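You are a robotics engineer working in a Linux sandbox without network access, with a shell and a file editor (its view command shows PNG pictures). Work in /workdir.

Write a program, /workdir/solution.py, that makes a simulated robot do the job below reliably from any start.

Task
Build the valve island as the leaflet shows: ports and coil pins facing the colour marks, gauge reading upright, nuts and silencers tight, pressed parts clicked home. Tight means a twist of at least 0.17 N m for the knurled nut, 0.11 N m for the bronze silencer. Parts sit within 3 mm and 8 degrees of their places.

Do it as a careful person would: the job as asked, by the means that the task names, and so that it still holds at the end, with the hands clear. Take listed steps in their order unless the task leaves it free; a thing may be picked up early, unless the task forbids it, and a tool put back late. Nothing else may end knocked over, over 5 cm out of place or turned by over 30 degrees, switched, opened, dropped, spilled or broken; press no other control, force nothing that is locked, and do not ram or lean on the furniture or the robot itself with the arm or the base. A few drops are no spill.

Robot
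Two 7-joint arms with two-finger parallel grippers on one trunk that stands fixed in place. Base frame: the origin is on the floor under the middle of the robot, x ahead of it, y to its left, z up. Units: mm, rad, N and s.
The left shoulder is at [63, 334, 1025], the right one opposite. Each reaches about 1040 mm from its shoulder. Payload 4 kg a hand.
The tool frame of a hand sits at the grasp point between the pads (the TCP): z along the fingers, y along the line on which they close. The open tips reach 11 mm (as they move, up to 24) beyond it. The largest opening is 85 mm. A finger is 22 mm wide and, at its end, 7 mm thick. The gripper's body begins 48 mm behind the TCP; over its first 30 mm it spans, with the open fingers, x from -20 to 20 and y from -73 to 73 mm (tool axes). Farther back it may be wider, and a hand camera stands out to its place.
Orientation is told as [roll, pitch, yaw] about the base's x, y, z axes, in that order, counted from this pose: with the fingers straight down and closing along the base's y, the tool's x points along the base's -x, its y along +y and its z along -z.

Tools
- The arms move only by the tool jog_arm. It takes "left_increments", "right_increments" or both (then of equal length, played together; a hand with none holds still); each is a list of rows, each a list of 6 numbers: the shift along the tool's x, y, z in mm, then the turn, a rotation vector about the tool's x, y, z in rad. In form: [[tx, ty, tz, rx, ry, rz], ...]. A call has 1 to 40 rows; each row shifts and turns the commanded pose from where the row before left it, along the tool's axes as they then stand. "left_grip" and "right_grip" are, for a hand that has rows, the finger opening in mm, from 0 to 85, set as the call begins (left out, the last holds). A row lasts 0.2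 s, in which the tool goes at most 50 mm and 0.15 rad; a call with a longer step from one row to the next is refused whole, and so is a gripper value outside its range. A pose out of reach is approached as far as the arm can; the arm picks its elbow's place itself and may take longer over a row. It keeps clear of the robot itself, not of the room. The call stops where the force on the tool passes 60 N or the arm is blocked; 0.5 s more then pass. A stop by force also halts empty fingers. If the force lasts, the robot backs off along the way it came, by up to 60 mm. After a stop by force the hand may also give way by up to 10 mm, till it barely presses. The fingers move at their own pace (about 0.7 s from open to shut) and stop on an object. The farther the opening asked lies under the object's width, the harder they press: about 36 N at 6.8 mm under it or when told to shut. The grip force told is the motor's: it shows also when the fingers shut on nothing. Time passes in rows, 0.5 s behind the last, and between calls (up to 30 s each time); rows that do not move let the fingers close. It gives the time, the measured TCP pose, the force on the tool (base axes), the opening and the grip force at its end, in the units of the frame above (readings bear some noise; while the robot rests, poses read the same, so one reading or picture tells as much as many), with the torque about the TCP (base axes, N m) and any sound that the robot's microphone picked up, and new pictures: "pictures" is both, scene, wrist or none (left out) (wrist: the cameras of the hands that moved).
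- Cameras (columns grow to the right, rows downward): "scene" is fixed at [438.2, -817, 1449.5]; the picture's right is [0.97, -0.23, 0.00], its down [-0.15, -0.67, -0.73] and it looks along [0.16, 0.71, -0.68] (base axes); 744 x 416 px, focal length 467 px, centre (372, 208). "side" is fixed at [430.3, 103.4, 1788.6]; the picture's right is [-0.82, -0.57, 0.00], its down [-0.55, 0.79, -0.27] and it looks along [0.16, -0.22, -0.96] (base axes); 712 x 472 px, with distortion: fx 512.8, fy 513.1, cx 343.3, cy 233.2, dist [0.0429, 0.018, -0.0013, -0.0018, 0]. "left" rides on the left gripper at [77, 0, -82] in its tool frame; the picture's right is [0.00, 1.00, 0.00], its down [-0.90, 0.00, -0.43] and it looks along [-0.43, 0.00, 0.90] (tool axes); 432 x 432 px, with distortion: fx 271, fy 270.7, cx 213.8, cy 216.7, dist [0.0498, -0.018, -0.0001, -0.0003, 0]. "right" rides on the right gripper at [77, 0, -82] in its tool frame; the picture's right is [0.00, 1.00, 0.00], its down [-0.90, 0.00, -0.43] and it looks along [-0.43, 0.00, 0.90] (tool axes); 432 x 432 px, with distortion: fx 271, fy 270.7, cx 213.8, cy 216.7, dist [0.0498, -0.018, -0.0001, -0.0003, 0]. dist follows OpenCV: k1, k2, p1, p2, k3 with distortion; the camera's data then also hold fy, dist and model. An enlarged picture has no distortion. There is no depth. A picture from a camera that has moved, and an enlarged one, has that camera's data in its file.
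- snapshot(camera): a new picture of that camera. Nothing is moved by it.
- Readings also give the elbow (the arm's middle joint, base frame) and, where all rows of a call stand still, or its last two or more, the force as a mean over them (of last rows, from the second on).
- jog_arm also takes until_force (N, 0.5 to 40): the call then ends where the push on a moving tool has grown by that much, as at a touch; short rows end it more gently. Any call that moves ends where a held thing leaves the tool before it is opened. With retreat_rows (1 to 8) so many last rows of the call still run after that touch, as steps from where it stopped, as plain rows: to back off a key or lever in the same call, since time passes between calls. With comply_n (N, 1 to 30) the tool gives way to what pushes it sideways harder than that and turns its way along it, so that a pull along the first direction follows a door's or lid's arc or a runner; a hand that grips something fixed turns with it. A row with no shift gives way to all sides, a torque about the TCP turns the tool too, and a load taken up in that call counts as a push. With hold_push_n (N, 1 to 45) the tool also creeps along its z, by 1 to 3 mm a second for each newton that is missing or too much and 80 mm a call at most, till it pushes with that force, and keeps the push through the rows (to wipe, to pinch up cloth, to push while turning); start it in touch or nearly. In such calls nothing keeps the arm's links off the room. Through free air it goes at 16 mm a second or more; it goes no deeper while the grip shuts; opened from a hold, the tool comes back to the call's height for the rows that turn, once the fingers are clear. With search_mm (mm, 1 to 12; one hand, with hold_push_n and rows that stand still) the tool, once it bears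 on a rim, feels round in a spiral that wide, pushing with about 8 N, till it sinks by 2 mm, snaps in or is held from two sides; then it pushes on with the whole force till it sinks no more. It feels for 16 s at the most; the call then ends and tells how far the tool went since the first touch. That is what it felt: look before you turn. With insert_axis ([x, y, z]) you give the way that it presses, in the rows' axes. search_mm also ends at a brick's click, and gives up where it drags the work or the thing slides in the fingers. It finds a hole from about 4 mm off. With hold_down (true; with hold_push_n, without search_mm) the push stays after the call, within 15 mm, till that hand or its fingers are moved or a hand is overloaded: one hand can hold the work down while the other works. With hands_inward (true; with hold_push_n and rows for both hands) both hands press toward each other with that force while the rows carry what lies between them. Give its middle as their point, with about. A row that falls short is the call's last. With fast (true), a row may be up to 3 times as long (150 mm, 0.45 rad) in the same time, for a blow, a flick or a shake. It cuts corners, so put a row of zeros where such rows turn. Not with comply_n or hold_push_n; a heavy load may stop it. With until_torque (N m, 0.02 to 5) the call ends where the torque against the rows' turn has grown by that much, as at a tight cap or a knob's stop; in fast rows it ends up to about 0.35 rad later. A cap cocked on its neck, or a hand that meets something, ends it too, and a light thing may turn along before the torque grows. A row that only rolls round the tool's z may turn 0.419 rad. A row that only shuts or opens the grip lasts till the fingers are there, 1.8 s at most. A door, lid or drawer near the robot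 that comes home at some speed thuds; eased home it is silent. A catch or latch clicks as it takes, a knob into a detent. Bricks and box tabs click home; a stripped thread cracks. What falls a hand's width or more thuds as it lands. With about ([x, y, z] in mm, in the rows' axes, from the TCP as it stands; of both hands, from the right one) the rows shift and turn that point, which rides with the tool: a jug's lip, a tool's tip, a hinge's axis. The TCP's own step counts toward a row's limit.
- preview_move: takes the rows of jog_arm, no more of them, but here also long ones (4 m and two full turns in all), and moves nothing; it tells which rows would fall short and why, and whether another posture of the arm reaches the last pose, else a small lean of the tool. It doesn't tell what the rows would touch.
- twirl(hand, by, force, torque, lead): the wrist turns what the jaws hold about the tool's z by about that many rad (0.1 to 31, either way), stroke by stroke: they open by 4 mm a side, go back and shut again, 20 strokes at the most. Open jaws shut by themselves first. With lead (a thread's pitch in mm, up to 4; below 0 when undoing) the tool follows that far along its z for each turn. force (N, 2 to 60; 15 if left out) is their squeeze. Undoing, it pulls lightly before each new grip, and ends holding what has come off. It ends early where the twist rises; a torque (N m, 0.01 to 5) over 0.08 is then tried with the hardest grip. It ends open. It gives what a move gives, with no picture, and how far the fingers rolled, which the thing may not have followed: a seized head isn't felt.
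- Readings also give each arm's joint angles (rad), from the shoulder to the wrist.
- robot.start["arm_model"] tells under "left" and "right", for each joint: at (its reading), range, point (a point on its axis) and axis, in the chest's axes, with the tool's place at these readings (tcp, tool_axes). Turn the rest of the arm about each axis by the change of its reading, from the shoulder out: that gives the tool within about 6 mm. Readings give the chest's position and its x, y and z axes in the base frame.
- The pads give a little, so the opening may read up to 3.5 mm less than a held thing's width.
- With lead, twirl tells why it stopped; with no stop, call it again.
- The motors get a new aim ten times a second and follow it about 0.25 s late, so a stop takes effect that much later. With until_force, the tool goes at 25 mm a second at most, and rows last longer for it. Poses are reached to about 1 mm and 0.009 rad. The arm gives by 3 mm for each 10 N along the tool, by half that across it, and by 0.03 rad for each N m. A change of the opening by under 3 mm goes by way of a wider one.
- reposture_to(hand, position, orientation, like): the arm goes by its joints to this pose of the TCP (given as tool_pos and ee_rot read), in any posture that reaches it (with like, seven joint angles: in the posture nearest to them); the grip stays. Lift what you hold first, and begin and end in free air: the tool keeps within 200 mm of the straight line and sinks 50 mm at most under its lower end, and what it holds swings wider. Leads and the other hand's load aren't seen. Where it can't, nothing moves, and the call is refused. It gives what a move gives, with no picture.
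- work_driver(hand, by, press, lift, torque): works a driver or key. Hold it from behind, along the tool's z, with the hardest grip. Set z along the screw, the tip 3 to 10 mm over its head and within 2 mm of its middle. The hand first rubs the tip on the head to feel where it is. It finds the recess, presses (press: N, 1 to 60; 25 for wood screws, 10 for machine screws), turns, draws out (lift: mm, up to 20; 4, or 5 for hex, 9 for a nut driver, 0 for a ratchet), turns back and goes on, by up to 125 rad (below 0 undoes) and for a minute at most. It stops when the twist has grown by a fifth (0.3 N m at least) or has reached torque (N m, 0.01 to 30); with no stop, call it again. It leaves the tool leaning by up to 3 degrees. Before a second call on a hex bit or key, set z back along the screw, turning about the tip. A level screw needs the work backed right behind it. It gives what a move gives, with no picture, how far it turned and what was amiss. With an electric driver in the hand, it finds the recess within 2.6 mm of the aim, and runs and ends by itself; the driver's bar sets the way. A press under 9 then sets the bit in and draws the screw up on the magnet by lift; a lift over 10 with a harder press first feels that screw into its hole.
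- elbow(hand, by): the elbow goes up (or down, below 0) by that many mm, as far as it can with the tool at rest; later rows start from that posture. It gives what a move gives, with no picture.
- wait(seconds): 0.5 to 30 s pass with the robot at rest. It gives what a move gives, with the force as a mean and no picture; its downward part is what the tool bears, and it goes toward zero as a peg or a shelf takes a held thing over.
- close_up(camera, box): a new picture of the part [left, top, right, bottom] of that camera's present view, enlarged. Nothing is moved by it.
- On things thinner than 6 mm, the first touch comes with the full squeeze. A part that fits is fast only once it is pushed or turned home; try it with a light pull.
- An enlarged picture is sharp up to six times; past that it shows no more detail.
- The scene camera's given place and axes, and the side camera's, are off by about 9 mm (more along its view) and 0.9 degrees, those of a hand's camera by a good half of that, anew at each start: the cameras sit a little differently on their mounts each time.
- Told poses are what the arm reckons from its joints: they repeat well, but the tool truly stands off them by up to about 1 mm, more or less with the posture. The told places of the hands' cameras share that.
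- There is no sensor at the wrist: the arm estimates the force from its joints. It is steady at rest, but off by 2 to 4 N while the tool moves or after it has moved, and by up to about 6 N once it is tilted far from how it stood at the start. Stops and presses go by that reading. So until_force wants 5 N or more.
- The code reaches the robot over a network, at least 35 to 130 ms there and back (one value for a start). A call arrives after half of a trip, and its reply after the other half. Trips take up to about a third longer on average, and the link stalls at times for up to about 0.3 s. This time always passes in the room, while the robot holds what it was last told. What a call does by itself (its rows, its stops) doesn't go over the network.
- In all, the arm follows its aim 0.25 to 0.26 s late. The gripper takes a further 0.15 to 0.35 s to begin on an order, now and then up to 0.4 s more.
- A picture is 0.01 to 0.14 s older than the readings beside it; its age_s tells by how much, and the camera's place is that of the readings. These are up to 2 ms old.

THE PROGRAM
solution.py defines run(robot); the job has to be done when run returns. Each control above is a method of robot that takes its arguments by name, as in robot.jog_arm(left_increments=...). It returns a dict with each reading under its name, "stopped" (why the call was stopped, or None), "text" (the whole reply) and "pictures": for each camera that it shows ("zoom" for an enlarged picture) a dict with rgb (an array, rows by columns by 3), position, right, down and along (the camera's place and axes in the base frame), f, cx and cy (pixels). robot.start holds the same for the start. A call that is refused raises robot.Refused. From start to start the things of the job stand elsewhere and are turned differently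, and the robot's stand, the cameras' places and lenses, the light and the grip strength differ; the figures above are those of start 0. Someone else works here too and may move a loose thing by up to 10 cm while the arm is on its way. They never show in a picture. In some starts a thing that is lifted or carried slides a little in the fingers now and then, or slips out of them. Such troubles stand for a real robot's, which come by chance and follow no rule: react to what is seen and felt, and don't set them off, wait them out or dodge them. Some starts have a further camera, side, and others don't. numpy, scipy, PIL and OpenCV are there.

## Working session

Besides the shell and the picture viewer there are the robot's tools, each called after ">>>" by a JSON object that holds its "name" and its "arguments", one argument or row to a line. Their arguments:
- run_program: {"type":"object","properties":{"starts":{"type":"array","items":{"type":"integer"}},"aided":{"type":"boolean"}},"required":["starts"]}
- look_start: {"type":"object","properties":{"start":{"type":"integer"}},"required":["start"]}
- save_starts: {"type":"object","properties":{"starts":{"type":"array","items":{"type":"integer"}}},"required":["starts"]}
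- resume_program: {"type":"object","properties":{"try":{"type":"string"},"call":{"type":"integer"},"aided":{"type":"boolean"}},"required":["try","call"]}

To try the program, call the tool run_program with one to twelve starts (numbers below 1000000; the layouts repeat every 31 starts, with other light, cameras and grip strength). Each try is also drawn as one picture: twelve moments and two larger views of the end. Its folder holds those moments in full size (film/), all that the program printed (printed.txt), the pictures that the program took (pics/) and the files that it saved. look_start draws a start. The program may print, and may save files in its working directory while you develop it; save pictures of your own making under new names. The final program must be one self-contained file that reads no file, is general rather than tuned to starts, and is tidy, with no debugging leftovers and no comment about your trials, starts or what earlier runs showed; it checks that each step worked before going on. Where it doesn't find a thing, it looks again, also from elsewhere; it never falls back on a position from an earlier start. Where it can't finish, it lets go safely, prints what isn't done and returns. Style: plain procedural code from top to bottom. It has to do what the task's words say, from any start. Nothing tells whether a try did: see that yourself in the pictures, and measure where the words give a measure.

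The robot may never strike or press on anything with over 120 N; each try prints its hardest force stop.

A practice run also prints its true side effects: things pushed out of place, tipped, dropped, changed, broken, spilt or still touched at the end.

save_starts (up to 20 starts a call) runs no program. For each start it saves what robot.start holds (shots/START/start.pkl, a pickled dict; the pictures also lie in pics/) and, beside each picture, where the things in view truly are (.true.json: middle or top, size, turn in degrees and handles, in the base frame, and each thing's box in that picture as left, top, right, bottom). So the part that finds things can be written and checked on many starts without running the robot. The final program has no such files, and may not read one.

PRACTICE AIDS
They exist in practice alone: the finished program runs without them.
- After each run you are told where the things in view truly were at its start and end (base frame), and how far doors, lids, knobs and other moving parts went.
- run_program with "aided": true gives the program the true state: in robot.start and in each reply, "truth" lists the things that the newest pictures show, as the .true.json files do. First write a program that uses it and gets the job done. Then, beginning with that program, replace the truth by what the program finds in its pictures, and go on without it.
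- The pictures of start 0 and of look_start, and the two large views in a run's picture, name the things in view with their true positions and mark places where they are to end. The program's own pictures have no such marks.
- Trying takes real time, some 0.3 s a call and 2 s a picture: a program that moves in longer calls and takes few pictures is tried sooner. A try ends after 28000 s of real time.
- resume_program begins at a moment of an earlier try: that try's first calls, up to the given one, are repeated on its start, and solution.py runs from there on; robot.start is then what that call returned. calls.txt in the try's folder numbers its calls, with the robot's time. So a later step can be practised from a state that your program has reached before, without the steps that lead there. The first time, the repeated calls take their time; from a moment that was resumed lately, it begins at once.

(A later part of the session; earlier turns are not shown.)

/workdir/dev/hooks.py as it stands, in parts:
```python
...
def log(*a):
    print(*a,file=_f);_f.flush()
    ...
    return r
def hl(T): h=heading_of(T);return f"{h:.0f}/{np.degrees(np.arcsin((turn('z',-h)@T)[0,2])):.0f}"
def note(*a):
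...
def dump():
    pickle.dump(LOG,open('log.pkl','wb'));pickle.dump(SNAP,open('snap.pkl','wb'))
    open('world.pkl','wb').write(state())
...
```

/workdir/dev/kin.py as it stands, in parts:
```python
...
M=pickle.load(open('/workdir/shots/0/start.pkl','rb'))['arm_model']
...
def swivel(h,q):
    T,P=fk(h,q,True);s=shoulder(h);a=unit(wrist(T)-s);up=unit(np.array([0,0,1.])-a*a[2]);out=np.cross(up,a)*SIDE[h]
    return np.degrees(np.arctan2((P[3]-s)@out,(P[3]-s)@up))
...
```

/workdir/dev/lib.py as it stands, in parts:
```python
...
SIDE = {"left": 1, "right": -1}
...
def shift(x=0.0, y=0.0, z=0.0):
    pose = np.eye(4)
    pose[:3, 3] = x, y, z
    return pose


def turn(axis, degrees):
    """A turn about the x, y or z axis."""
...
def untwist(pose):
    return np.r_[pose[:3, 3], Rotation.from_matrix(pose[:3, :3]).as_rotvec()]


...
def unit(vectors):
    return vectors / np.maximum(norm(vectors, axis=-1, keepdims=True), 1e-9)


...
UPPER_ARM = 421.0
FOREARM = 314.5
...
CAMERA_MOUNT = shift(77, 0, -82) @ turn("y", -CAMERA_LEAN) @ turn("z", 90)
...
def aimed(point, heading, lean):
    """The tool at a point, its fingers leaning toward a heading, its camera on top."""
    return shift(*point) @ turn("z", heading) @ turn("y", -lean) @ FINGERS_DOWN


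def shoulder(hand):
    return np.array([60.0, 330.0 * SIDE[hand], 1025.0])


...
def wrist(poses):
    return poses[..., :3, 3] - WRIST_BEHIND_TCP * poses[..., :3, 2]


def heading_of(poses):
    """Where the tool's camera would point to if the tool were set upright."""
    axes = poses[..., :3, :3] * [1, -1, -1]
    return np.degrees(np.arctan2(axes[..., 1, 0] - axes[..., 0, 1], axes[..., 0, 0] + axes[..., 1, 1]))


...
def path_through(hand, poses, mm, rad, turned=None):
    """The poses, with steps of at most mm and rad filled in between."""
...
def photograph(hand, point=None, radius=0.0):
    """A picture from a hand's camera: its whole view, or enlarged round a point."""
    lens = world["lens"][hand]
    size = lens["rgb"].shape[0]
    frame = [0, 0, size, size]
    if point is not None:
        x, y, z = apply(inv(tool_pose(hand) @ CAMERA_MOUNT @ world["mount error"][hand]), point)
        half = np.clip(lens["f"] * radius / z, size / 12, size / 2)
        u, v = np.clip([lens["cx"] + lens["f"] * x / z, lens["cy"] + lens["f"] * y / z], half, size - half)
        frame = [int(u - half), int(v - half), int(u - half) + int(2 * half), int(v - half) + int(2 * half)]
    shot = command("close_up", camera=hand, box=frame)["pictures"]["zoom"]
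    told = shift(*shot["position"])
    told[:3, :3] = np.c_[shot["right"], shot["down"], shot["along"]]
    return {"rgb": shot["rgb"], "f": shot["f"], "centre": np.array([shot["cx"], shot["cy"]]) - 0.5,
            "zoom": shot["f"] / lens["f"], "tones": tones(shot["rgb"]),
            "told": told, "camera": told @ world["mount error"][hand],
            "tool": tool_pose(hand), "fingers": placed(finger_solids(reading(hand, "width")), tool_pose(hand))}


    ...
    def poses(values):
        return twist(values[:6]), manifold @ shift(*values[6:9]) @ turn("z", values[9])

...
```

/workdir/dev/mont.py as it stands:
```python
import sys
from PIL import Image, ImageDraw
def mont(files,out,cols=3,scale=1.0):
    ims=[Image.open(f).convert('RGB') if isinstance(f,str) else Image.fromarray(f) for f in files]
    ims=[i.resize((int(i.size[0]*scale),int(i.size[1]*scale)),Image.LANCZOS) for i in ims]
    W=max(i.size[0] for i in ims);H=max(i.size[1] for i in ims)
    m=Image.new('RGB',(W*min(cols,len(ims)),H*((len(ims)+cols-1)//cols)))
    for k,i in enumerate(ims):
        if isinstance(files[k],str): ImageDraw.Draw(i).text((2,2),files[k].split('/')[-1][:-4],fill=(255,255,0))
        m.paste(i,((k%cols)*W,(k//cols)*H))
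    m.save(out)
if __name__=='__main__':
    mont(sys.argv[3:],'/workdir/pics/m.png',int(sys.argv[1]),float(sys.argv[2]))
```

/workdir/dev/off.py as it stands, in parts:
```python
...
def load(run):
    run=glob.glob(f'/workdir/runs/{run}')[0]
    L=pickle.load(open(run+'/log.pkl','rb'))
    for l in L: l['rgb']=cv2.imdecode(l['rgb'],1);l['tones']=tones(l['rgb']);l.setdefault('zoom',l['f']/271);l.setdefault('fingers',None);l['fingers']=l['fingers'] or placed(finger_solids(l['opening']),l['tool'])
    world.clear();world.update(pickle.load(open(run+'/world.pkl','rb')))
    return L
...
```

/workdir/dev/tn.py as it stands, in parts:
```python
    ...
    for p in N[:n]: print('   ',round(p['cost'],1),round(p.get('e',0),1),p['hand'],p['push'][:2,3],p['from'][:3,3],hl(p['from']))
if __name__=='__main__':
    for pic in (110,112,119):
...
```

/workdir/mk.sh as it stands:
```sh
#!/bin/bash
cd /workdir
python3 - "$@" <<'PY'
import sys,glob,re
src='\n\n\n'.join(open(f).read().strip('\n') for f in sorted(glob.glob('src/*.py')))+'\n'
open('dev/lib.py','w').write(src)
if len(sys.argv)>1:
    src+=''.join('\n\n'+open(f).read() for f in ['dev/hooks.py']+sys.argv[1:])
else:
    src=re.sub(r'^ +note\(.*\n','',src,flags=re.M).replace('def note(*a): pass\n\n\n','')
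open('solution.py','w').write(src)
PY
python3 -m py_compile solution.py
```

>>> {"name": "run_program", "arguments": {
  "starts": [29,35191,654320,1003,48279]
}}

```text
start 29: the program ran to its end; ended at 1150 s after 677 calls; force stops 0; side effects: none; picture: runs/037_start29/film.png
truly, at the start (base frame, mm): solenoid coil middle [521.0, 83.0, 755.0], turned -151.0 degrees; solenoid coil middle [561.0, 142.0, 755.0], turned -94.0 degrees; solenoid coil middle [500.0, 154.0, 755.0], turned -77.0 degrees; solenoid coil middle [617.0, 170.0, 755.0], turned -75.0 degrees; red valve middle [517.0, 371.0, 775.0], turned 117.0 degrees; knurled nut middle [617.0, -246.0, 747.0], turned 86.0 degrees; yellow valve middle [705.0, 394.0, 775.0], turned -62.0 degrees; knurled nut middle [546.0, 273.0, 747.0], turned 167.0 degrees; green valve middle [760.0, 486.0, 775.0], turned 110.0 degrees; knurled nut middle [609.0, 113.0, 747.0], turned 176.0 degrees; blue valve middle [733.0, 306.0, 775.0], turned 80.0 degrees; knurled nut middle [632.0, -92.0, 747.0], turned 176.0 degrees; blanking plate middle [547.0, -13.0, 748.0], turned 24.0 degrees; bronze silencer middle [535.0, -222.0, 762.0], turned 109.0 degrees; bronze silencer middle [748.0, -356.0, 762.0], turned -92.0 degrees; air coupling middle [570.0, 70.0, 766.0], turned 165.0 degrees
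truly, at the end (base frame, mm): solenoid coil middle [719.0, 233.0, 819.0], turned -90.0 degrees; solenoid coil middle [720.0, 178.0, 819.0], turned -90.0 degrees; solenoid coil middle [719.0, 124.0, 819.0], turned -91.0 degrees; solenoid coil middle [719.0, 70.0, 819.0], turned -91.0 degrees; red valve middle [714.0, 232.0, 811.0], turned -90.0 degrees; knurled nut middle [726.0, 70.0, 842.0], turned 67.0 degrees; yellow valve middle [714.0, 178.0, 811.0], turned -90.0 degrees; knurled nut middle [726.0, 178.0, 842.0], turned -171.0 degrees; green valve middle [714.0, 124.0, 811.0], turned -90.0 degrees; knurled nut middle [726.0, 232.0, 842.0], turned -152.0 degrees; blue valve middle [714.0, 70.0, 811.0], turned -90.0 degrees; knurled nut middle [726.0, 124.0, 842.0], turned -152.0 degrees; blanking plate middle [718.0, 16.0, 784.0], turned 90.0 degrees; bronze silencer middle [692.0, -38.0, 790.0], turned 109.0 degrees; bronze silencer middle [744.0, -38.0, 790.0], turned -63.0 degrees; air coupling middle [689.0, -96.0, 790.0], turned 148.0 degrees
The valve island is built.
t 1150 real 1166 cpu 199 ['2green valvex2', '#207 stopped in row 8 (left hand): the held thing left ', '7coilx2', '8coilx3']

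start 35191: the program ran to its end; ended at 1102 s after 663 calls; force stops 0; side effects: none; picture: runs/037_start35191/film.png
truly, at the start (base frame, mm): solenoid coil middle [626.0, -12.0, 755.0], turned -111.0 degrees; solenoid coil middle [509.0, 71.0, 755.0], turned 153.0 degrees; solenoid coil middle [544.0, -131.0, 755.0], turned -137.0 degrees; solenoid coil middle [645.0, -156.0, 755.0], turned 64.0 degrees; red valve middle [774.0, 243.0, 775.0], turned 145.0 degrees; knurled nut middle [574.0, 114.0, 747.0], turned -105.0 degrees; yellow valve middle [573.0, 414.0, 775.0], turned -170.0 degrees; knurled nut middle [577.0, -238.0, 747.0], turned 28.0 degrees; green valve middle [835.0, 400.0, 775.0], turned 69.0 degrees; knurled nut middle [786.0, -190.0, 747.0], turned -167.0 degrees; blue valve middle [627.0, 314.0, 775.0], turned 20.0 degrees; knurled nut middle [539.0, -288.0, 747.0], turned 157.0 degrees; blanking plate middle [555.0, -360.0, 748.0], turned -108.0 degrees; bronze silencer middle [628.0, -257.0, 762.0], turned -113.0 degrees; bronze silencer middle [644.0, -331.0, 762.0], turned 0.0 degrees; air coupling middle [643.0, 55.0, 766.0], turned 165.0 degrees
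truly, at the end (base frame, mm): solenoid coil middle [720.0, 132.0, 819.0], turned -90.0 degrees; solenoid coil middle [720.0, 77.0, 819.0], turned -90.0 degrees; solenoid coil middle [719.0, 24.0, 819.0], turned -91.0 degrees; solenoid coil middle [719.0, -30.0, 819.0], turned -90.0 degrees; red valve middle [714.0, 132.0, 811.0], turned -90.0 degrees; knurled nut middle [726.0, 132.0, 842.0], turned -63.0 degrees; yellow valve middle [714.0, 78.0, 811.0], turned -90.0 degrees; knurled nut middle [726.0, 78.0, 842.0], turned 77.0 degrees; green valve middle [714.0, 24.0, 811.0], turned -90.0 degrees; knurled nut middle [726.0, -30.0, 842.0], turned 84.0 degrees; blue valve middle [714.0, -30.0, 811.0], turned -90.0 degrees; knurled nut middle [726.0, 24.0, 842.0], turned 143.0 degrees; blanking plate middle [718.0, -84.0, 784.0], turned -90.0 degrees; bronze silencer middle [692.0, -138.0, 790.0], turned -93.0 degrees; bronze silencer middle [744.0, -138.0, 790.0], turned 0.0 degrees; air coupling middle [689.0, -195.0, 791.0], turned -167.0 degrees
The valve island is built.
t 1102 real 1109 cpu 172 ['#451 stopped in row 9 (right hand): the held thing left', '12nutx3', '15gaugex2']

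start 654320: the program ran to its end; ended at 1280 s after 762 calls; force stops 0; side effects: none; picture: runs/037_start654320/film.png
truly, at the start (base frame, mm): solenoid coil middle [471.0, -90.0, 755.0], turned -107.0 degrees; solenoid coil middle [547.0, -37.0, 755.0], turned -13.0 degrees; solenoid coil middle [539.0, 236.0, 755.0], turned 115.0 degrees; solenoid coil middle [536.0, -246.0, 755.0], turned -159.0 degrees; red valve middle [637.0, 270.0, 775.0], turned 102.0 degrees; knurled nut middle [620.0, -198.0, 747.0], turned -81.0 degrees; yellow valve middle [791.0, 303.0, 775.0], turned 156.0 degrees; knurled nut middle [566.0, 15.0, 747.0], turned -111.0 degrees; green valve middle [618.0, 450.0, 775.0], turned 120.0 degrees; knurled nut middle [462.0, -200.0, 747.0], turned -62.0 degrees; blue valve middle [494.0, 33.0, 775.0], turned -110.0 degrees; knurled nut middle [574.0, 115.0, 747.0], turned 119.0 degrees; blanking plate middle [534.0, -393.0, 748.0], turned 39.0 degrees; bronze silencer middle [554.0, -180.0, 762.0], turned -23.0 degrees; bronze silencer middle [487.0, -282.0, 762.0], turned 150.0 degrees; air coupling middle [545.0, -131.0, 766.0], turned 131.0 degrees
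truly, at the end (base frame, mm): solenoid coil middle [669.0, 182.0, 819.0], turned -91.0 degrees; solenoid coil middle [670.0, 75.0, 819.0], turned -91.0 degrees; solenoid coil middle [670.0, 128.0, 819.0], turned -91.0 degrees; solenoid coil middle [670.0, 20.0, 819.0], turned -91.0 degrees; red valve middle [664.0, 182.0, 811.0], turned -90.0 degrees; knurled nut middle [676.0, 74.0, 842.0], turned -89.0 degrees; yellow valve middle [664.0, 128.0, 811.0], turned -90.0 degrees; knurled nut middle [676.0, 182.0, 842.0], turned -81.0 degrees; green valve middle [664.0, 74.0, 811.0], turned -90.0 degrees; knurled nut middle [676.0, 128.0, 842.0], turned -28.0 degrees; blue valve middle [664.0, 20.0, 811.0], turned -90.0 degrees; knurled nut middle [676.0, 20.0, 842.0], turned 83.0 degrees; blanking plate middle [668.0, -34.0, 784.0], turned -90.0 degrees; bronze silencer middle [694.0, -88.0, 790.0], turned -23.0 degrees; bronze silencer middle [642.0, -88.0, 790.0], turned 159.0 degrees; air coupling middle [638.0, -146.0, 790.0], turned -52.0 degrees
The valve island is built.
t 1280 real 1283 cpu 210 ['#356 stopped in row 11 (left hand): the held thing left', '10nutx2', '#713 stopped in row 8 (right hand): the held thing left', '16couplingx2']

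start 1003: the program ran to its end; ended at 1017 s after 560 calls; force stops 0; side effects: none; picture: runs/037_start1003/film.png
truly, at the start (base frame, mm): solenoid coil middle [583.0, 86.0, 755.0], turned 58.0 degrees; solenoid coil middle [608.0, 157.0, 755.0], turned -62.0 degrees; solenoid coil middle [462.0, 174.0, 755.0], turned 171.0 degrees; solenoid coil middle [668.0, 167.0, 755.0], turned 42.0 degrees; red valve middle [535.0, 270.0, 775.0], turned -104.0 degrees; knurled nut middle [557.0, -324.0, 747.0], turned 165.0 degrees; yellow valve middle [723.0, 308.0, 775.0], turned -127.0 degrees; knurled nut middle [570.0, -271.0, 747.0], turned -10.0 degrees; green valve middle [756.0, 230.0, 775.0], turned 89.0 degrees; knurled nut middle [698.0, -527.0, 747.0], turned -18.0 degrees; blue valve middle [501.0, 353.0, 775.0], turned 162.0 degrees; knurled nut middle [787.0, -502.0, 747.0], turned 116.0 degrees; blanking plate middle [481.0, -110.0, 748.0], turned -139.0 degrees; bronze silencer middle [455.0, -178.0, 762.0], turned 123.0 degrees; bronze silencer middle [454.0, -334.0, 762.0], turned 99.0 degrees; air coupling middle [694.0, -322.0, 766.0], turned 150.0 degrees
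truly, at the end (base frame, mm): solenoid coil middle [670.0, -26.0, 819.0], turned -91.0 degrees; solenoid coil middle [670.0, 29.0, 819.0], turned -91.0 degrees; solenoid coil middle [670.0, 82.0, 819.0], turned -90.0 degrees; solenoid coil middle [670.0, -80.0, 819.0], turned -90.0 degrees; red valve middle [664.0, 82.0, 811.0], turned -90.0 degrees; knurled nut middle [676.0, -26.0, 842.0], turned 147.0 degrees; yellow valve middle [664.0, 28.0, 811.0], turned -90.0 degrees; knurled nut middle [676.0, 82.0, 842.0], turned -27.0 degrees; green valve middle [664.0, -26.0, 811.0], turned -90.0 degrees; knurled nut middle [676.0, 28.0, 842.0], turned 1.0 degrees; blue valve middle [664.0, -80.0, 811.0], turned -90.0 degrees; knurled nut middle [676.0, -80.0, 842.0], turned 159.0 degrees; blanking plate middle [668.0, -134.0, 784.0], turned 90.0 degrees; bronze silencer middle [694.0, -188.0, 790.0], turned 113.0 degrees; bronze silencer middle [642.0, -188.0, 790.0], turned 119.0 degrees; air coupling middle [638.0, -246.0, 790.0], turned 160.0 degrees
The valve island is built.
t 1017 real 1023 cpu 178 ['2green valvex2', '8coilx2']

start 48279: the program ran to its end; ended at 1253 s after 744 calls; force stops 0; side effects: none; picture: runs/037_start48279/film.png
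truly, at the start (base frame, mm): solenoid coil middle [628.0, 386.0, 755.0], turned -38.0 degrees; solenoid coil middle [579.0, -133.0, 755.0], turned 97.0 degrees; solenoid coil middle [638.0, 36.0, 755.0], turned 86.0 degrees; solenoid coil middle [581.0, -13.0, 755.0], turned 5.0 degrees; red valve middle [575.0, 257.0, 775.0], turned -27.0 degrees; knurled nut middle [704.0, 105.0, 747.0], turned 116.0 degrees; yellow valve middle [894.0, 380.0, 775.0], turned -52.0 degrees; knurled nut middle [644.0, -49.0, 747.0], turned -58.0 degrees; green valve middle [751.0, 323.0, 775.0], turned -112.0 degrees; knurled nut middle [538.0, -78.0, 747.0], turned -146.0 degrees; blue valve middle [720.0, 245.0, 775.0], turned 101.0 degrees; knurled nut middle [631.0, -145.0, 747.0], turned -64.0 degrees; blanking plate middle [556.0, -294.0, 748.0], turned 135.0 degrees; bronze silencer middle [659.0, -97.0, 762.0], turned -47.0 degrees; bronze silencer middle [581.0, -226.0, 762.0], turned -55.0 degrees; air coupling middle [701.0, -195.0, 766.0], turned 63.0 degrees
truly, at the end (base frame, mm): solenoid coil middle [770.0, 132.0, 819.0], turned -91.0 degrees; solenoid coil middle [769.0, -30.0, 819.0], turned -91.0 degrees; solenoid coil middle [770.0, 24.0, 819.0], turned -90.0 degrees; solenoid coil middle [770.0, 78.0, 819.0], turned -90.0 degrees; red valve middle [764.0, 132.0, 811.0], turned -90.0 degrees; knurled nut middle [776.0, 24.0, 842.0], turned 79.0 degrees; yellow valve middle [764.0, 78.0, 811.0], turned -90.0 degrees; knurled nut middle [776.0, 132.0, 842.0], turned -27.0 degrees; green valve middle [764.0, 24.0, 811.0], turned -90.0 degrees; knurled nut middle [776.0, -30.0, 842.0], turned -30.0 degrees; blue valve middle [764.0, -30.0, 811.0], turned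 -90.0 degrees; knurled nut middle [776.0, 78.0, 842.0], turned -58.0 degrees; blanking plate middle [768.0, -84.0, 784.0], turned 90.0 degrees; bronze silencer middle [742.0, -138.0, 790.0], turned -58.0 degrees; bronze silencer middle [794.0, -138.0, 790.0], turned -66.0 degrees; air coupling middle [739.0, -196.0, 790.0], turned 73.0 degrees
The valve island is built.
t 1252 real 1213 cpu 198 ['#132 stopped in row 14 (right hand): the held thing lef', '3blue valvex3', '#277 stopped in row 11 (left hand): the held thing left', '9nutx3', '#373 stopped in row 14 (left hand): the held thing left', '10nutx2', '12nutx2']
```

```bash
cd /workdir; cat runs/036_start29/pics/263_zoom.json 2>/dev/null || ls runs/036_start29/pics | tail -8; cat dev/off.py | head -30; cat dev/pv.py; cat dev/kin.py
```

```text
284_zoom.json
284_zoom.png
294_zoom.json
294_zoom.png
295_zoom.json
295_zoom.png
300_zoom.json
300_zoom.png
import sys,pickle,glob,json,time;sys.path.insert(0,'/workdir/dev')
from lib import *
import lib
from mont import mont
np.set_printoptions(suppress=True,precision=2,linewidth=200)
def load(run):
    run=glob.glob(f'/workdir/runs/{run}')[0]
    L=pickle.load(open(run+'/log.pkl','rb'))
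    for l in L: l['rgb']=cv2.imdecode(l['rgb'],1);l['tones']=tones(l['rgb']);l.setdefault('zoom',l['f']/271);l.setdefault('fingers',None);l['fingers']=l['fingers'] or placed(finger_solids(l['opening']),l['tool'])
    world.clear();world.update(pickle.load(open(run+'/world.pkl','rb')))
    return L
def truth(s):
    th={}
    for f in glob.glob(f'/workdir/shots/{s}/pics/*.true.json'):
        for t in json.load(open(f))['things']: th[(t['name'],tuple(t['centre']))]=t
    return list(th.values())
def tri(*o):
    A=np.zeros((3,3));b=np.zeros(3)
    for p,u,v in o:
        C=p['camera'];d=unit(C[:3,:3]@np.r_[(np.array([u,v])-p['centre'])/p['f'],1]);M=np.eye(3)-np.outer(d,d);A+=M;b+=M@C[:3,3]
    return np.linalg.solve(A,b)

def draw(p,items,scale=1,im=None):
    im=cv2.resize(p['rgb'],None,fx=scale,fy=scale,interpolation=cv2.INTER_CUBIC)
    for sol,P in items:
        for u,v in (project(p,outline(p,sol,P,[])[0])+.5)*scale-.5: cv2.circle(im,(int(round(u*8)),int(round(v*8))),3,(255,0,255),-1,cv2.LINE_AA,3)
    return im
NAMES={'solenoid coil':'coil','knurled nut':'nut','blanking plate':'plate','bronze silencer':'silencer','air coupling':'coupling'}
def tpose(t):
    k=NAMES.get(t['name'],t['name'])
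"""pv.py size run:i,j,k ... : montage of logged pictures"""
import sys;sys.path.insert(0,'/workdir/dev')
from off import *
n=int(sys.argv[1]);ims=[]
for a in sys.argv[2:]:
    run,ix=a.split(':');L=pickle.load(open(f'/workdir/runs/{run}/log.pkl','rb'))
    for i in ix.split(','):
        im=cv2.resize(cv2.imdecode(L[int(i)]['rgb'],1),(n,n),interpolation=cv2.INTER_AREA)
        cv2.putText(im,run[4:]+':'+i,(3,14),0,.45,(255,255,0));ims.append(im)
mont(ims,'/workdir/pics/m.png',min(len(ims),1500//n))
import pickle,numpy as np,sys
sys.path.insert(0,'/workdir/dev')
from lib import *
M=pickle.load(open('/workdir/shots/0/start.pkl','rb'))['arm_model']
def fk(h,q,all=False):
    m=M[h];T=shift(0,0,1024.8);P=[]
    for i in range(7):
        p=np.array(m['point'][i]);P.append(apply(T,p))
        T=T@shift(*p)@twist(np.r_[0,0,0,np.array(m['axis'][i])*(q[i]-m['at'][i])])@shift(*-p)
    E=shift(*m['tcp']);E[:3,:3]=np.array(m['tool_axes']).T
    return (T@E,np.array(P)) if all else T@E
def swivel(h,q):
    T,P=fk(h,q,True);s=shoulder(h);a=unit(wrist(T)-s);up=unit(np.array([0,0,1.])-a*a[2]);out=np.cross(up,a)*SIDE[h]
    return np.degrees(np.arctan2((P[3]-s)@out,(P[3]-s)@up))
def ik(h,T,q,sw=None):
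    def f(q):
        e=untwist(inv(T)@fk(h,q))*[1,1,1,300,300,300]
        return np.r_[e,swivel(h,q)-sw] if sw is not None else e
    q=np.array(q,float)
    for _ in range(30):
        e=f(q)
        if norm(e)<0.05:break
        J=np.array([(f(q+1e-5*d)-e)/1e-5 for d in np.eye(7)]).T
        dq=-J.T@np.linalg.solve(J@J.T+100*np.eye(len(e)),e);q+=dq*min(1,0.3/abs(dq).max())
    return q
```

```bash
cd /workdir && cat runs/036_start29/pics/300_zoom.json; echo; cat > dev/cp.py <<'E'
"""cp.py run first last [size]: list (and montage) the zoom pictures of a clean run, by call number"""
import sys;sys.path.insert(0,'/workdir/dev')
from off import *
def hl(T): h=heading_of(T);return f"{h:.0f}/{np.degrees(np.arcsin((turn('z',-h)@T)[0,2])):.0f}"
def pics(run):
    d=f'/workdir/runs/{run}'
    calls=[l.split() for l in open(d+'/calls.txt') if 'close_up' in l]
    out=[]
    for c,f in zip(calls,sorted(glob.glob(d+'/pics/*_zoom.png'),key=lambda f:int(f.split('/')[-1].split('_')[0]))):
        j=json.load(open(f[:-3]+'json'));C=shift(*j['position']);C[:3,:3]=np.c_[j['right'],j['down'],j['along']]
        out.append(dict(call=int(c[0]),t=float(c[1]),file=f,told=C,camera=C,tool=C@inv(CAMERA_MOUNT),f=j['f'],centre=np.array([j['cx'],j['cy']])-.5,zoom=j['f']/271))
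    return out
if __name__=='__main__':
    ims=[];n=int(sys.argv[4]) if len(sys.argv)>4 else 300
    for p in pics(sys.argv[1]):
        if int(sys.argv[2])<=p['call']<=int(sys.argv[3]):
            print(p['call'],p['t'],p['tool'][:3,3].round(),hl(p['tool']),round(p['zoom'],1))
            im=cv2.resize(cv2.imread(p['file'])[...,::-1],(n,n),interpolation=cv2.INTER_AREA);cv2.putText(im,str(p['call']),(3,14),0,.5,(255,255,0));ims.append(im)
    mont(ims,'/workdir/pics/m.png',min(len(ims),1500//n))
E
python3 dev/cp.py 036_start29 225 270; grep -a -n 'STEP 8' runs/037_start29/log.txt
```

```text
{"position": [488.3, 300.5, 805.2], "right": [0.8626, 0.5058, -0.0011], "down": [0.1259, -0.2125, 0.969], "along": [0.4898, -0.836, -0.247], "f": 601.4, "cx": 224.1, "cy": 282.8, "age_s": 0.028}
230 406.8 [684. 123. 889.] -0/30 2.7
233 409.0 [610. 153. 840.] -18/30 1.0
234 409.3 [610. 153. 840.] -18/30 2.4
238 418.7 [632. 142. 797.] 0/40 2.4
241 421.2 [611. 126. 840.] 22/30 1.0
242 421.6 [610. 126. 841.] 22/30 2.4
245 427.1 [631. 142. 797.] 0/40 2.4
249 437.8 [543. 174. 795.] -150/-50 1.9
258 458.6 [556. 141. 843.] 90/30 1.0
259 459.0 [556. 141. 843.] 90/30 2.4
263 470.6 [545. 204. 812.] 120/-50 2.2
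309:== STEP 8 coil call 229 t 402.1 real 459 parts 17
```

View /workdir/pics/m.png

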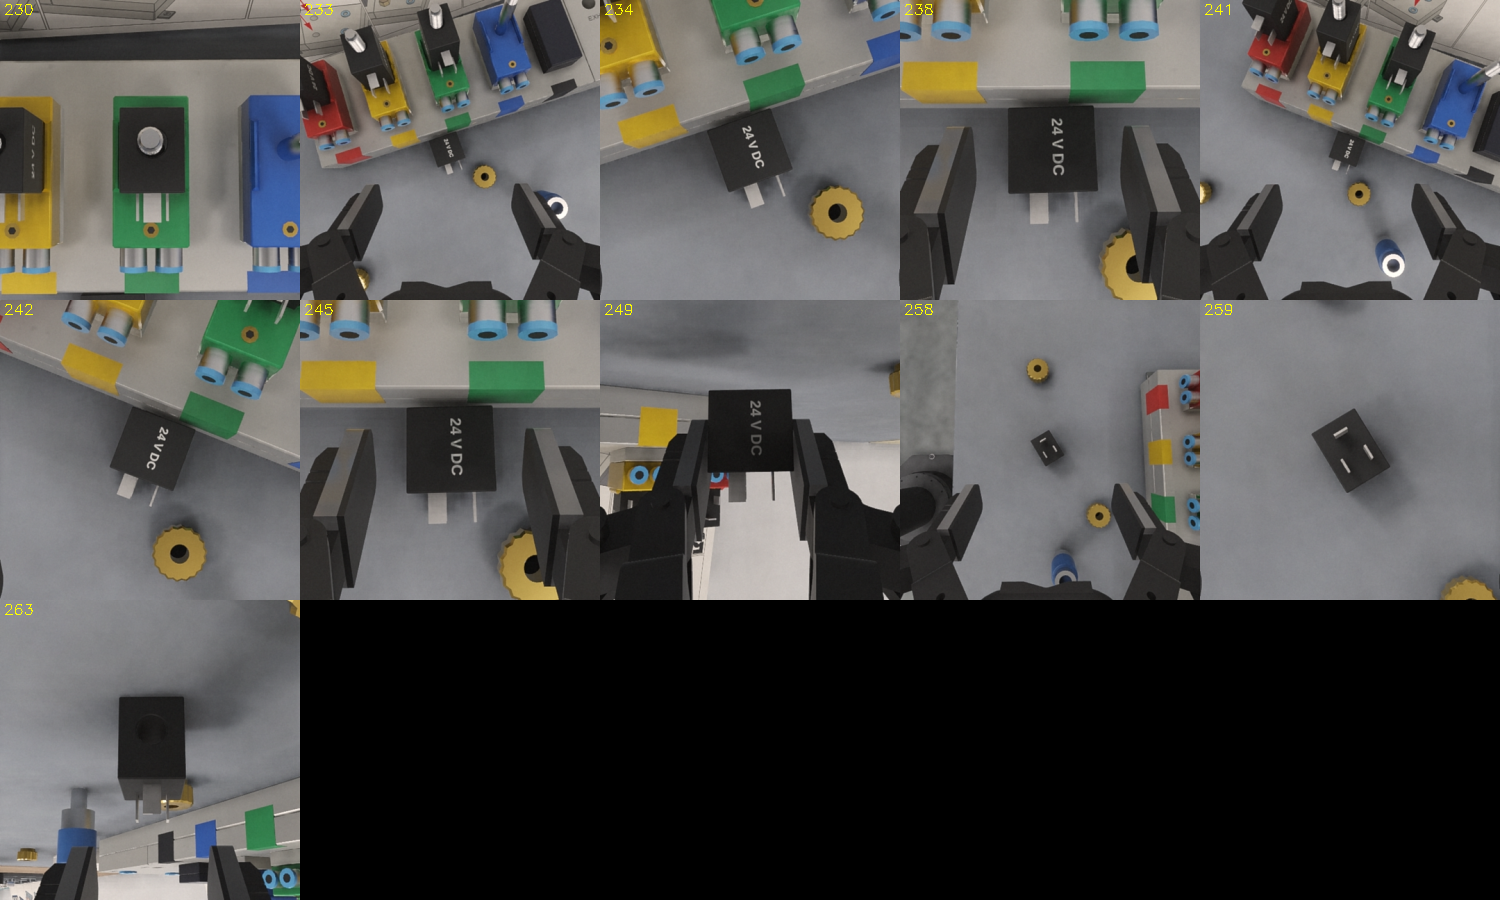

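```bash
cd /workdir && cat > solution.py <<'E'
def run(robot):
    print(robot.start["text"][:1800])
E
tail -22 runs/036_start35191/calls.txt | tr '\n' ';'; python3 dev/cp.py 036_start35191 500 570
```

```text
541 956.5 s close_up;542 957.9 s preview_move;543 960.2 s jog_arm;544 960.3 s close_up;545 960.9 s close_up;546 967.3 s preview_move;547 971.4 s jog_arm;548 971.4 s close_up;549 973.2 s jog_arm;550 974.4 s jog_arm;551 980.7 s jog_arm;552 981.8 s jog_arm;553 982.5 s jog_arm;554 983.3 s jog_arm;555 984.1 s jog_arm;556 984.8 s jog_arm;557 986.1 s jog_arm;558 986.9 s jog_arm;559 987.6 s jog_arm;560 988.5 s jog_arm;561 989.2 s jog_arm;562 992.4 s jog_arm;541 956.5 [687.  26. 913.] -2/30 2.7
544 960.3 [516. 228. 836.] -13/30 1.0
545 960.9 [517. 228. 836.] -13/30 2.3
548 971.4 [554. 233. 789.] -80/50 2.3
```

View /workdir/pics/m.png

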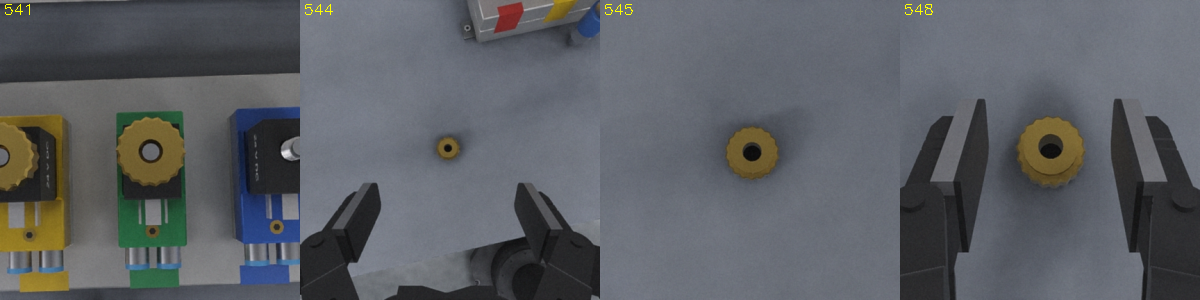

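>>> {"name": "resume_program", "arguments": {
  "try": "036_start29",
  "call": 266
}}

```text
start 29: the program ran to its end; ended at 482 s after 0 calls; force stops 0; side effects: vm coil3 is still touched; picture: runs/038_start29/film.png
truly, at the start (base frame, mm): solenoid coil middle [521.0, 83.0, 755.0], turned -151.0 degrees; solenoid coil middle [561.0, 142.0, 755.0], turned -94.0 degrees; solenoid coil middle [500.0, 154.0, 755.0], turned -77.0 degrees; solenoid coil middle [617.0, 170.0, 755.0], turned -75.0 degrees; red valve middle [517.0, 371.0, 775.0], turned 117.0 degrees; knurled nut middle [617.0, -246.0, 747.0], turned 86.0 degrees; yellow valve middle [705.0, 394.0, 775.0], turned -62.0 degrees; knurled nut middle [546.0, 273.0, 747.0], turned 167.0 degrees; green valve middle [760.0, 486.0, 775.0], turned 110.0 degrees; knurled nut middle [609.0, 113.0, 747.0], turned 176.0 degrees; blue valve middle [733.0, 306.0, 775.0], turned 80.0 degrees; knurled nut middle [632.0, -92.0, 747.0], turned 176.0 degrees; blanking plate middle [547.0, -13.0, 748.0], turned 24.0 degrees; bronze silencer middle [535.0, -222.0, 762.0], turned 109.0 degrees; bronze silencer middle [748.0, -356.0, 762.0], turned -92.0 degrees; air coupling middle [570.0, 70.0, 766.0], turned 165.0 degrees
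truly, at the end (base frame, mm): solenoid coil middle [719.0, 232.0, 819.0], turned -90.0 degrees; solenoid coil middle [719.0, 178.0, 819.0], turned -90.0 degrees; solenoid coil middle [719.0, 123.0, 819.0], turned -90.0 degrees; solenoid coil middle [665.0, 105.0, 842.0], turned -145.0 degrees; red valve middle [714.0, 232.0, 811.0], turned -90.0 degrees; knurled nut middle [617.0, -246.0, 747.0], turned 86.0 degrees; yellow valve middle [714.0, 178.0, 811.0], turned -90.0 degrees; knurled nut middle [546.0, 273.0, 747.0], turned 167.0 degrees; green valve middle [714.0, 124.0, 811.0], turned -90.0 degrees; knurled nut middle [609.0, 113.0, 747.0], turned 176.0 degrees; blue valve middle [714.0, 70.0, 811.0], turned -90.0 degrees; knurled nut middle [632.0, -92.0, 747.0], turned 176.0 degrees; blanking plate middle [718.0, 16.0, 784.0], turned 90.0 degrees; bronze silencer middle [535.0, -222.0, 762.0], turned 109.0 degrees; bronze silencer middle [748.0, -356.0, 762.0], turned -92.0 degrees; air coupling middle [570.0, 70.0, 766.0], turned 165.0 degrees
clock: 482.3
left_tool_pos: [652.9, 103.5, 863.9]
left_ee_rot: [-0.504, 0.454, 1.943]
left_contact_force: [0.8, 3.0, -1.7]
left_moment: [-0.35, 0.06, -0.41]
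left_width: 22.0
left_finger_force: 23.6
left_joint angles: [-0.005, 1.99, -2.447, 1.831, -0.529, -2.051, -3.06]
left_elbow: [446.0, 348.8, 857.1]
left hand out of reach, approached as far as the arm can: row 34 (row 34: joint 6, 7 at its end (1 is at the shoulder); short by 4.0 mm and 0.087 rad)
right_tool_pos: [449.8, -400.3, 999.9]
right_ee_rot: [-0.002, 0.089, 3.142]
right_contact_force: [-1.4, 0.2, -1.3]
right_moment: [0.05, -0.2, 0.17]
right_width: 85.2
right_finger_force: 0.2
right_joint angles: [-1.126, 0.641, -1.508, 1.77, 0.698, 1.297, -0.525]
right_elbow: [155.9, -557.1, 1366.0]
left joints allow a turn about the tool's z of: [6.283, 0.0]
chest position: [0.1, 0.1, 1024.8]
chest axes: [[1.0, 0.0, -0.0001], [0.0, 1.0, 0.0], [0.0001, 0.0, 1.0]]
```

```bash
cd /workdir && ./mk.sh dev/none.py && cat > dev/q6.py <<'E'
import sys,re;sys.path.insert(0,'/workdir/dev')
from off import *
from kin import *
def bend(hand,poses):
    way = wrist(poses) - shoulder(hand)
    span = np.clip(norm(way, axis=-1, keepdims=True), 250, 725)
    outward = unit(np.cross([0, 0, SIDE[hand]], way))
    to_elbow = unit(outward + SIDE[hand] * np.cross(unit(way), outward))
    along = (span ** 2 + FOREARM ** 2 - UPPER_ARM ** 2) / (2 * span)
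    forearm = along * unit(way) - np.sqrt(FOREARM ** 2 - along ** 2) * to_elbow
    return np.degrees(np.arccos(np.sum(unit(forearm)*poses[...,:3,2],-1)))
R=[]
for f in sorted(glob.glob('/workdir/runs/0[23]*_*/log.txt')):
    if f.split('/')[-2][:3] not in ('028','029','034','037'): continue
    for l in open(f):
        m=re.match(r"\s+#(\d+) (\S+) \{'(left|right)'.*\} t [\d.]+ \[(.*?)\] (-?\d+)/(-?\d+) .* q \[(.*?)\] el (\d+)(.*)",l)
        if m:
            T=aimed([float(x) for x in m[4].split(',')],int(m[5]),int(m[6]));q=np.array(m[7].split(),float)
            R.append((f.split('/')[-2],int(m[1]),m[2],m[3],T,q,f'{m[5]}/{m[6]}',int(m[8]),m[9]))
if __name__=='__main__':
    print(len(R),M['left']['range'])
    b=np.array([bend(r[3],r[4]) for r in R]);q6=np.degrees([r[5][5] for r in R])
    print(np.histogram(q6,[-130,-60,-30,0,10,20,30,40,60,100,115,130]));print(np.histogram(b,[0,10,20,30,40,60,100,115,130,180]))
    last=None
    for r,x in zip(R,b):
        if (r[5][5]<0.15 or 'out of reach' in r[8] or r[7]<1000) and last!=(r[0],r[6]):
            last=(r[0],r[6]);print(r[0],r[1],r[2][-22:],r[3],r[4][:3,3].round(),r[6],r[5],'el',r[7],'model',round(x),'sw',round(swivel(r[3],r[5])),'OOR'*('out of reach' in r[8]))
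E
python3 dev/q6.py | cut -c1-200 | head -70
```

```text
17260 [[-3.05433, 3.05433], [-2.19911, 2.19911], [-3.05433, 3.05433], [0.03491, 2.53073], [-3.05433, 3.05433], [-2.04204, 2.04204], [-3.05433, 3.05433]]
(array([   8,   13,   11,   41,   93,  366,  683, 9142, 6847,   56,    0]), array([-130,  -60,  -30,    0,   10,   20,   30,   40,   60,  100,  115,  130]))
(array([  72,  160,  509, 1007, 9813, 5681,   18,    0,    0]), array([  0,  10,  20,  30,  40,  60, 100, 115, 130, 180]))
028_start101 509 lead_in/carry/move right [ 687. -226.  831.] 80/50 [-0.7  1.7 -1.7  1.2  1.   1.2  1. ] el 985 model 51 sw 100 
028_start101 511 fit_load/lead_in/move right [ 690. -207.  818.] 80/52 [-0.7  1.7 -1.7  1.2  1.   1.1  1. ] el 967 model 49 sw 100 
028_start101 512 _load/lead_in/feel_way right [ 690. -207.  811.] 80/53 [-0.7  1.7 -1.7  1.2  1.   1.1  1. ] el 963 model 48 sw 100 
028_start101 513 fit_load/start_thread right [ 677. -198.  811.] 40/52 [-0.4  0.9 -0.5  1.9  0.9 -0.4 -0. ] el 1272 model 14 sw 23 
028_start101 514 ead/let_go/set_fingers right [ 678. -200.  811.] 40/53 [-0.4  1.  -0.5  1.9  0.9 -0.4 -0. ] el 1271 model 14 sw 25 
028_start101 540 look_at/travel/move right [ 509. -214.  861.] 9/30 [ 0.6  0.4  0.4  2.3  1.  -0.1 -1.2] el 1407 model 49 sw -8 
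028_start101 569 lead_in/carry/move right [ 664. -276.  838.] 51/50 [-1.   1.7 -1.7  1.7  1.5  0.8  0.1] el 990 model 13 sw 101 
028_start101 571 fit_load/lead_in/move right [ 677. -261.  826.] 50/50 [-0.9  1.7 -1.7  1.7  1.6  0.8  0.1] el 984 model 10 sw 101 
028_start101 574 d/press_home/bear_down right [ 678. -261.  812.] 50/51 [-0.9  1.7 -1.6  1.7  1.6  0.8  0.1] el 973 model 9 sw 96 
028_start101 578 ome/bear_down/ease_off right [ 678. -260.  807.] 50/50 [-0.9  1.7 -1.6  1.7  1.6  0.8  0.1] el 973 model 9 sw 96 
028_start109 465 lead_in/carry/move right [ 658. -127.  827.] 110/60 [-0.3  1.7 -1.7  0.7  0.7  1.6  1.6] el 978 model 86 sw 99 
028_start109 469 fit_load/lead_in right [ 650. -111.  808.] 108/60 [-0.4  1.7 -1.7  0.8  0.7  1.5  1.5] el 961 model 79 sw 100 
028_start110 245 put_down/carry/move left [480.  20. 791.] -61/50 [-0.5  1.8 -1.6  2.3  2.3  1.1 -0.8] el 919 model 32 sw 102 
028_start110 247 put_down/move left [481.  19. 777.] -60/50 [-0.5  1.9 -1.6  2.2  2.4  1.1 -0.8] el 905 model 35 sw 106 
028_start110 248 put_down/feel_way left [480.  19. 766.] -60/51 [-0.5  1.9 -1.6  2.2  2.4  1.1 -0.8] el 890 model 37 sw 106 
028_start110 250 put_down/let_go/move left [480.  18. 833.] -60/50 [-0.5  1.7 -1.7  2.3  2.2  1.1 -0.8] el 961 model 29 sw 101 
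028_start110 415 lead_in/carry/move right [620. -60. 893.] 80/40 [ 0.1  0.8 -0.1  1.5  2.3 -0.8 -1.3] el 1329 model 37 sw 5 
028_start110 419 fit_load/start_thread right [617. -38. 870.] 40/40 [ 0.   0.7 -0.6  1.9  1.9  0.1 -1.4] el 1342 model 29 sw 23 
028_start110 422 park/travel/move right [ 448. -400.  999.] -0/5 [ 0.6  0.3  1.   1.8  2.9 -1.1 -2.7] el 1430 model 74 sw -18 
028_start112 132 put_down/move left [508.  10. 804.] -60/60 [-0.5  1.6 -1.3  2.2  2.7  0.7 -1.2] el 999 model 38 sw 81 
028_start112 252 pick_up/travel/move left [676. 149. 792.] -107/60 [-0.3  1.7 -1.6  0.6  0.7  1.6  1.7] el 967 model 87 sw 94 
028_start112 520 fit_load/lead_in/move right [ 646. -209.  816.] 100/52 [-0.6  1.7 -1.7  1.   0.8  1.4  1.4] el 993 model 71 sw 100 
028_start112 522 fit_load/lead_in right [ 645. -210.  810.] 97/53 [-0.6  1.7 -1.6  1.1  0.7  1.3  1.4] el 995 model 66 sw 95 
028_start115 417 fit_load/start_thread right [667. -86. 869.] 40/40 [-0.1  0.8 -0.6  1.7  0.9  0.1 -0.4] el 1324 model 24 sw 25 
028_start98 488 fetch/pick_up/feel_way left [521. -98. 767.] -100/50 [-0.2  1.7 -1.5  1.5  1.1  0.7  0.8] el 995 model 27 sw 91 
028_start98 534 lead_in/carry/move left [694.  -6. 890.] -40/50 [-0.2  1.7 -2.   1.7  2.3  1.3 -0.7] el 959 model 23 sw 114 
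028_start98 539 fit_load/start_thread left [722. -11. 868.] -80/50 [-0.2  1.7 -2.   1.1  1.4  1.1  0.7] el 977 model 41 sw 115 
029_start134 396 fit_load/start_thread right [669. -32. 869.] 40/40 [ 0.1  0.8 -0.5  1.7  0.8  0.1 -0.3] el 1324 model 27 sw 22 
029_start134 535 pick_up/travel/move right [ 454. -204.  800.] -141/-30 [-0.6  0.8 -0.8  2.3  2.4  0.1  1.5] el 1323 model 33 sw 32 
029_start134 539 put_down/carry/move right [528. 199. 798.] 110/60 [ 0.4  1.2 -0.1  1.1  2.  -1.1 -0.9] el 1168 model 46 sw 7 
029_start134 542 put_down/feel_way right [528. 200. 776.] 110/61 [ 0.4  1.3 -0.1  1.1  2.  -1.1 -0.9] el 1147 model 46 sw 7 
029_start134 545 park/travel/move right [ 450. -400. 1000.] 0/5 [ 0.6  0.3  0.9  1.8  2.9 -1.1 -2.7] el 1430 model 74 sw -16 
029_start134 582 look_at/travel/move right [ 506. -240.  841.] 12/30 [ 0.4  0.5  0.3  2.3  0.7 -0.2 -0.7] el 1400 model 45 sw -7 
029_start138 573 fetch/pick_up/feel_way right [ 832. -370.  766.] 45/50 [-0.7  1.7 -1.5  1.   1.   0.7  0.8] el 994 model 33 sw 90 
029_start139 533 lead_in/carry/move right [ 591. -143.  842.] -120/-50 [-0.7  1.1 -1.   2.   0.7  0.  -2.6] el 1233 model 2 sw 50 
029_start139 535 fit_load/lead_in/move right [ 580. -165.  828.] -120/-52 [-0.7  1.1 -1.   2.   0.7  0.  -2.5] el 1206 model 5 sw 50 
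029_start139 538 fit_load/lead_in/move right [ 579. -165.  828.] -119/-52 [-0.7  1.1 -1.   2.   0.7  0.  -2.5] el 1210 model 5 sw 50 
029_start139 540 fit_load/lead_in right [ 581. -161.  815.] -120/-52 [-0.7  1.2 -1.   2.   0.7  0.  -2.5] el 1194 model 5 sw 53 
029_start139 541 d/press_home/bear_down right [ 581. -161.  815.] -119/-52 [-0.7  1.2 -1.   2.   0.7 -0.  -2.5] el 1192 model 5 sw 53 
029_start139 542 d/press_home/bear_down right [ 580. -161.  813.] -119/-53 [-0.7  1.2 -1.   2.   0.7 -0.  -2.5] el 1189 model 6 sw 53 
029_start139 544 ome/bear_down/ease_off right [ 580. -161.  809.] -119/-52 [-0.7  1.2 -1.   2.   0.7 -0.  -2.5] el 1187 model 5 sw 53 
029_start139 545 ome/bear_down/ease_off right [ 580. -161.  809.] -120/-52 [-0.7  1.2 -1.   2.   0.7 -0.  -2.5] el 1188 model 5 sw 53 
029_start139 546 ome/let_go/set_fingers right [ 581. -161.  808.] -119/-52 [-0.7  1.2 -1.   2.   0.7 -0.  -2.5] el 1191 model 5 sw 53 
029_start145 535 fit_load/lead_in/move right [ 649. -108.  818.] 110/52 [-0.3  1.7 -1.7  0.8  0.8  1.5  1.5] el 997 model 77 sw 100 
029_start145 538 _load/lead_in/feel_way right [ 650. -108.  811.] 110/53 [-0.3  1.7 -1.7  0.8  0.8  1.5  1.5] el 991 model 78 sw 100 
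029_start145 539 fit_load/lead_in right [ 650. -110.  810.] 110/54 [-0.3  1.7 -1.6  0.8  0.7  1.5  1.5] el 995 model 79 sw 94 
034_start157 484 lead_in/carry/move left [650.  50. 890.] -50/50 [-0.3  1.9 -2.2  1.8  2.2  1.4 -0.3] el 886 model 12 sw 130 
034_start157 488 fit_load/start_thread left [676.  39. 869.] -90/50 [-0.3  1.8 -2.1  1.1  1.4  1.4  0.8] el 941 model 51 sw 123 
034_start163 495 fit_load/start_thread right [ 676. -203.  811.] 40/52 [-0.5  1.  -0.7  1.9  0.7 -0.3  0.3] el 1252 model 14 sw 34 
034_start163 496 ead/let_go/set_fingers right [ 676. -203.  811.] 41/52 [-0.5  1.  -0.6  1.9  0.6 -0.3  0.3] el 1251 model 12 sw 30 
034_start163 551 lead_in/carry/move right [ 663. -277.  838.] 50/50 [-0.9  1.7 -1.7  1.8  1.6  0.9  0.1] el 969 model 12 sw 101 
034_start163 555 _load/lead_in/feel_way right [ 675. -262.  816.] 50/51 [-0.9  1.8 -1.7  1.7  1.7  0.9  0.1] el 953 model 9 sw 104 
034_start163 559 d/press_home/bear_down right [ 676. -262.  806.] 50/52 [-0.9  1.8 -1.7  1.7  1.7  0.8  0.1] el 944 model 9 sw 104 
034_start163 560 ome/bear_down/ease_off right [ 676. -262.  806.] 50/51 [-0.9  1.8 -1.7  1.7  1.7  0.8  0.1] el 947 model 9 sw 104 
034_start165 371 look_at/travel/move right [ 559. -168.  839.] 0/30 [ 0.6  0.6  0.2  2.1  1.2  0.1 -1.6] el 1379 model 55 sw -5 
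034_start165 433 fit_load/start_thread right [661. -99. 873.] 50/50 [-0.4  0.9 -0.8  1.8  0.5 -0.1  0.4] el 1280 model 7 sw 35 
034_start169 571 lead_in/carry/move right [ 673. -335.  834.] 70/60 [-1.   1.7 -1.7  1.3  0.9  1.1  1.1] el 960 model 51 sw 100 
034_start169 573 fit_load/lead_in/move right [ 680. -318.  821.] 69/60 [-0.9  1.8 -1.7  1.3  0.9  1.   1.1] el 954 model 47 sw 103 
034_start169 574 _load/lead_in/feel_way right [ 680. -317.  810.] 70/60 [-0.9  1.8 -1.7  1.3  0.9  1.   1.1] el 944 model 48 sw 103 
034_start169 575 d/press_home/bear_down right [ 680. -317.  810.] 70/61 [-0.9  1.8 -1.7  1.3  0.9  1.   1.1] el 943 model 49 sw 103 
034_start169 582 press_home/let_go/move right [ 681. -316.  880.] 70/60 [-0.9  1.7 -1.7  1.3  0.8  1.   1.1] el 993 model 51 sw 100 
034_start170 534 lead_in/carry/move right [ 590. -144.  840.] -120/-50 [-0.7  1.1 -1.   2.   0.6  0.  -2.5] el 1231 model 2 sw 50 
034_start170 542 d/press_home/bear_down right [ 580. -160.  814.] -119/-50 [-0.7  1.1 -1.   2.   0.6 -0.  -2.4] el 1209 model 3 sw 50 
034_start170 543 d/press_home/bear_down right [ 579. -160.  810.] -119/-51 [-0.7  1.1 -1.   2.   0.6 -0.  -2.4] el 1204 model 4 sw 50 
034_start170 544 ome/bear_down/ease_off right [ 579. -160.  810.] -120/-51 [-0.7  1.1 -1.   2.   0.6 -0.  -2.4] el 1207 model 4 sw 50 
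034_start170 545 ome/bear_down/ease_off right [ 579. -160.  810.] -120/-50 [-0.7  1.1 -0.9  2.   0.6 -0.  -2.4] el 1208 model 3 sw 45 
034_start170 546 ome/let_go/set_fingers right [ 579. -160.  810.] -120/-51 [-0.7  1.1 -1.   2.   0.6 -0.  -2.4] el 1207 model 4 sw 50 
```

```bash
cd /workdir && cat > dev/q7.py <<'E'
from q6 import *
prev={};D=[]
for r in R:
    k=(r[0],r[3]);p=prev.get(k);prev[k]=r
    if p is None or 'park' in p[2]: continue
    if norm(untwist(inv(p[4])@r[4])*[1,1,1,200,200,200])<60: continue
    path=np.array(path_through(r[3],[p[4],r[4]],20,0.08,-SIDE[r[3]]*np.degrees(p[5][6])))
    D.append((r,p,path,bend(r[3],path).min(),swivel(r[3],p[5]),swivel(r[3],r[5])))
pickle.dump(D,open('/tmp/D.pkl','wb'))
for lo,hi in ((0,10),(10,20),(20,25),(25,30),(30,35),(35,40),(40,50),(50,180)):
    d=[x for x in D if lo<=x[3]<hi and 25<x[4]<65 and x[1][5][5]>0]
    print(lo,hi,len(d),'swivel end',np.percentile([x[5] for x in d],[0,2,10,50,90,98,100]).round(),'q6',np.percentile([x[0][5][5] for x in d],[0,2,10,50]))
E
python3 dev/q7.py
```

```text
0 10 11 swivel end [ 28.  28.  28.  65. 101. 101. 101.] q6 [0.  0.  0.  0.7]
10 20 46 swivel end [  5.   5.  42.  63.  82. 100. 100.] q6 [-1.1  -0.83  0.35  0.6 ]
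20 25 96 swivel end [29. 38. 45. 57. 68. 81. 89.] q6 [0.3  0.4  0.55 0.7 ]
25 30 211 swivel end [-11.  18.  38.  55.  67.  81.  89.] q6 [-0.1  0.5  0.6  0.8]
30 35 260 swivel end [-8. 20. 37. 54. 68. 83. 99.] q6 [-0.2  0.5  0.6  0.9]
35 40 274 swivel end [10. 22. 35. 55. 70. 83. 95.] q6 [0.2  0.4  0.7  0.85]
40 50 869 swivel end [ 4. 22. 32. 52. 70. 82. 99.] q6 [0.3 0.5 0.7 1. ]
50 180 1732 swivel end [ 2. 23. 32. 45. 64. 76. 96.] q6 [0.3 0.7 0.9 1.1]
```

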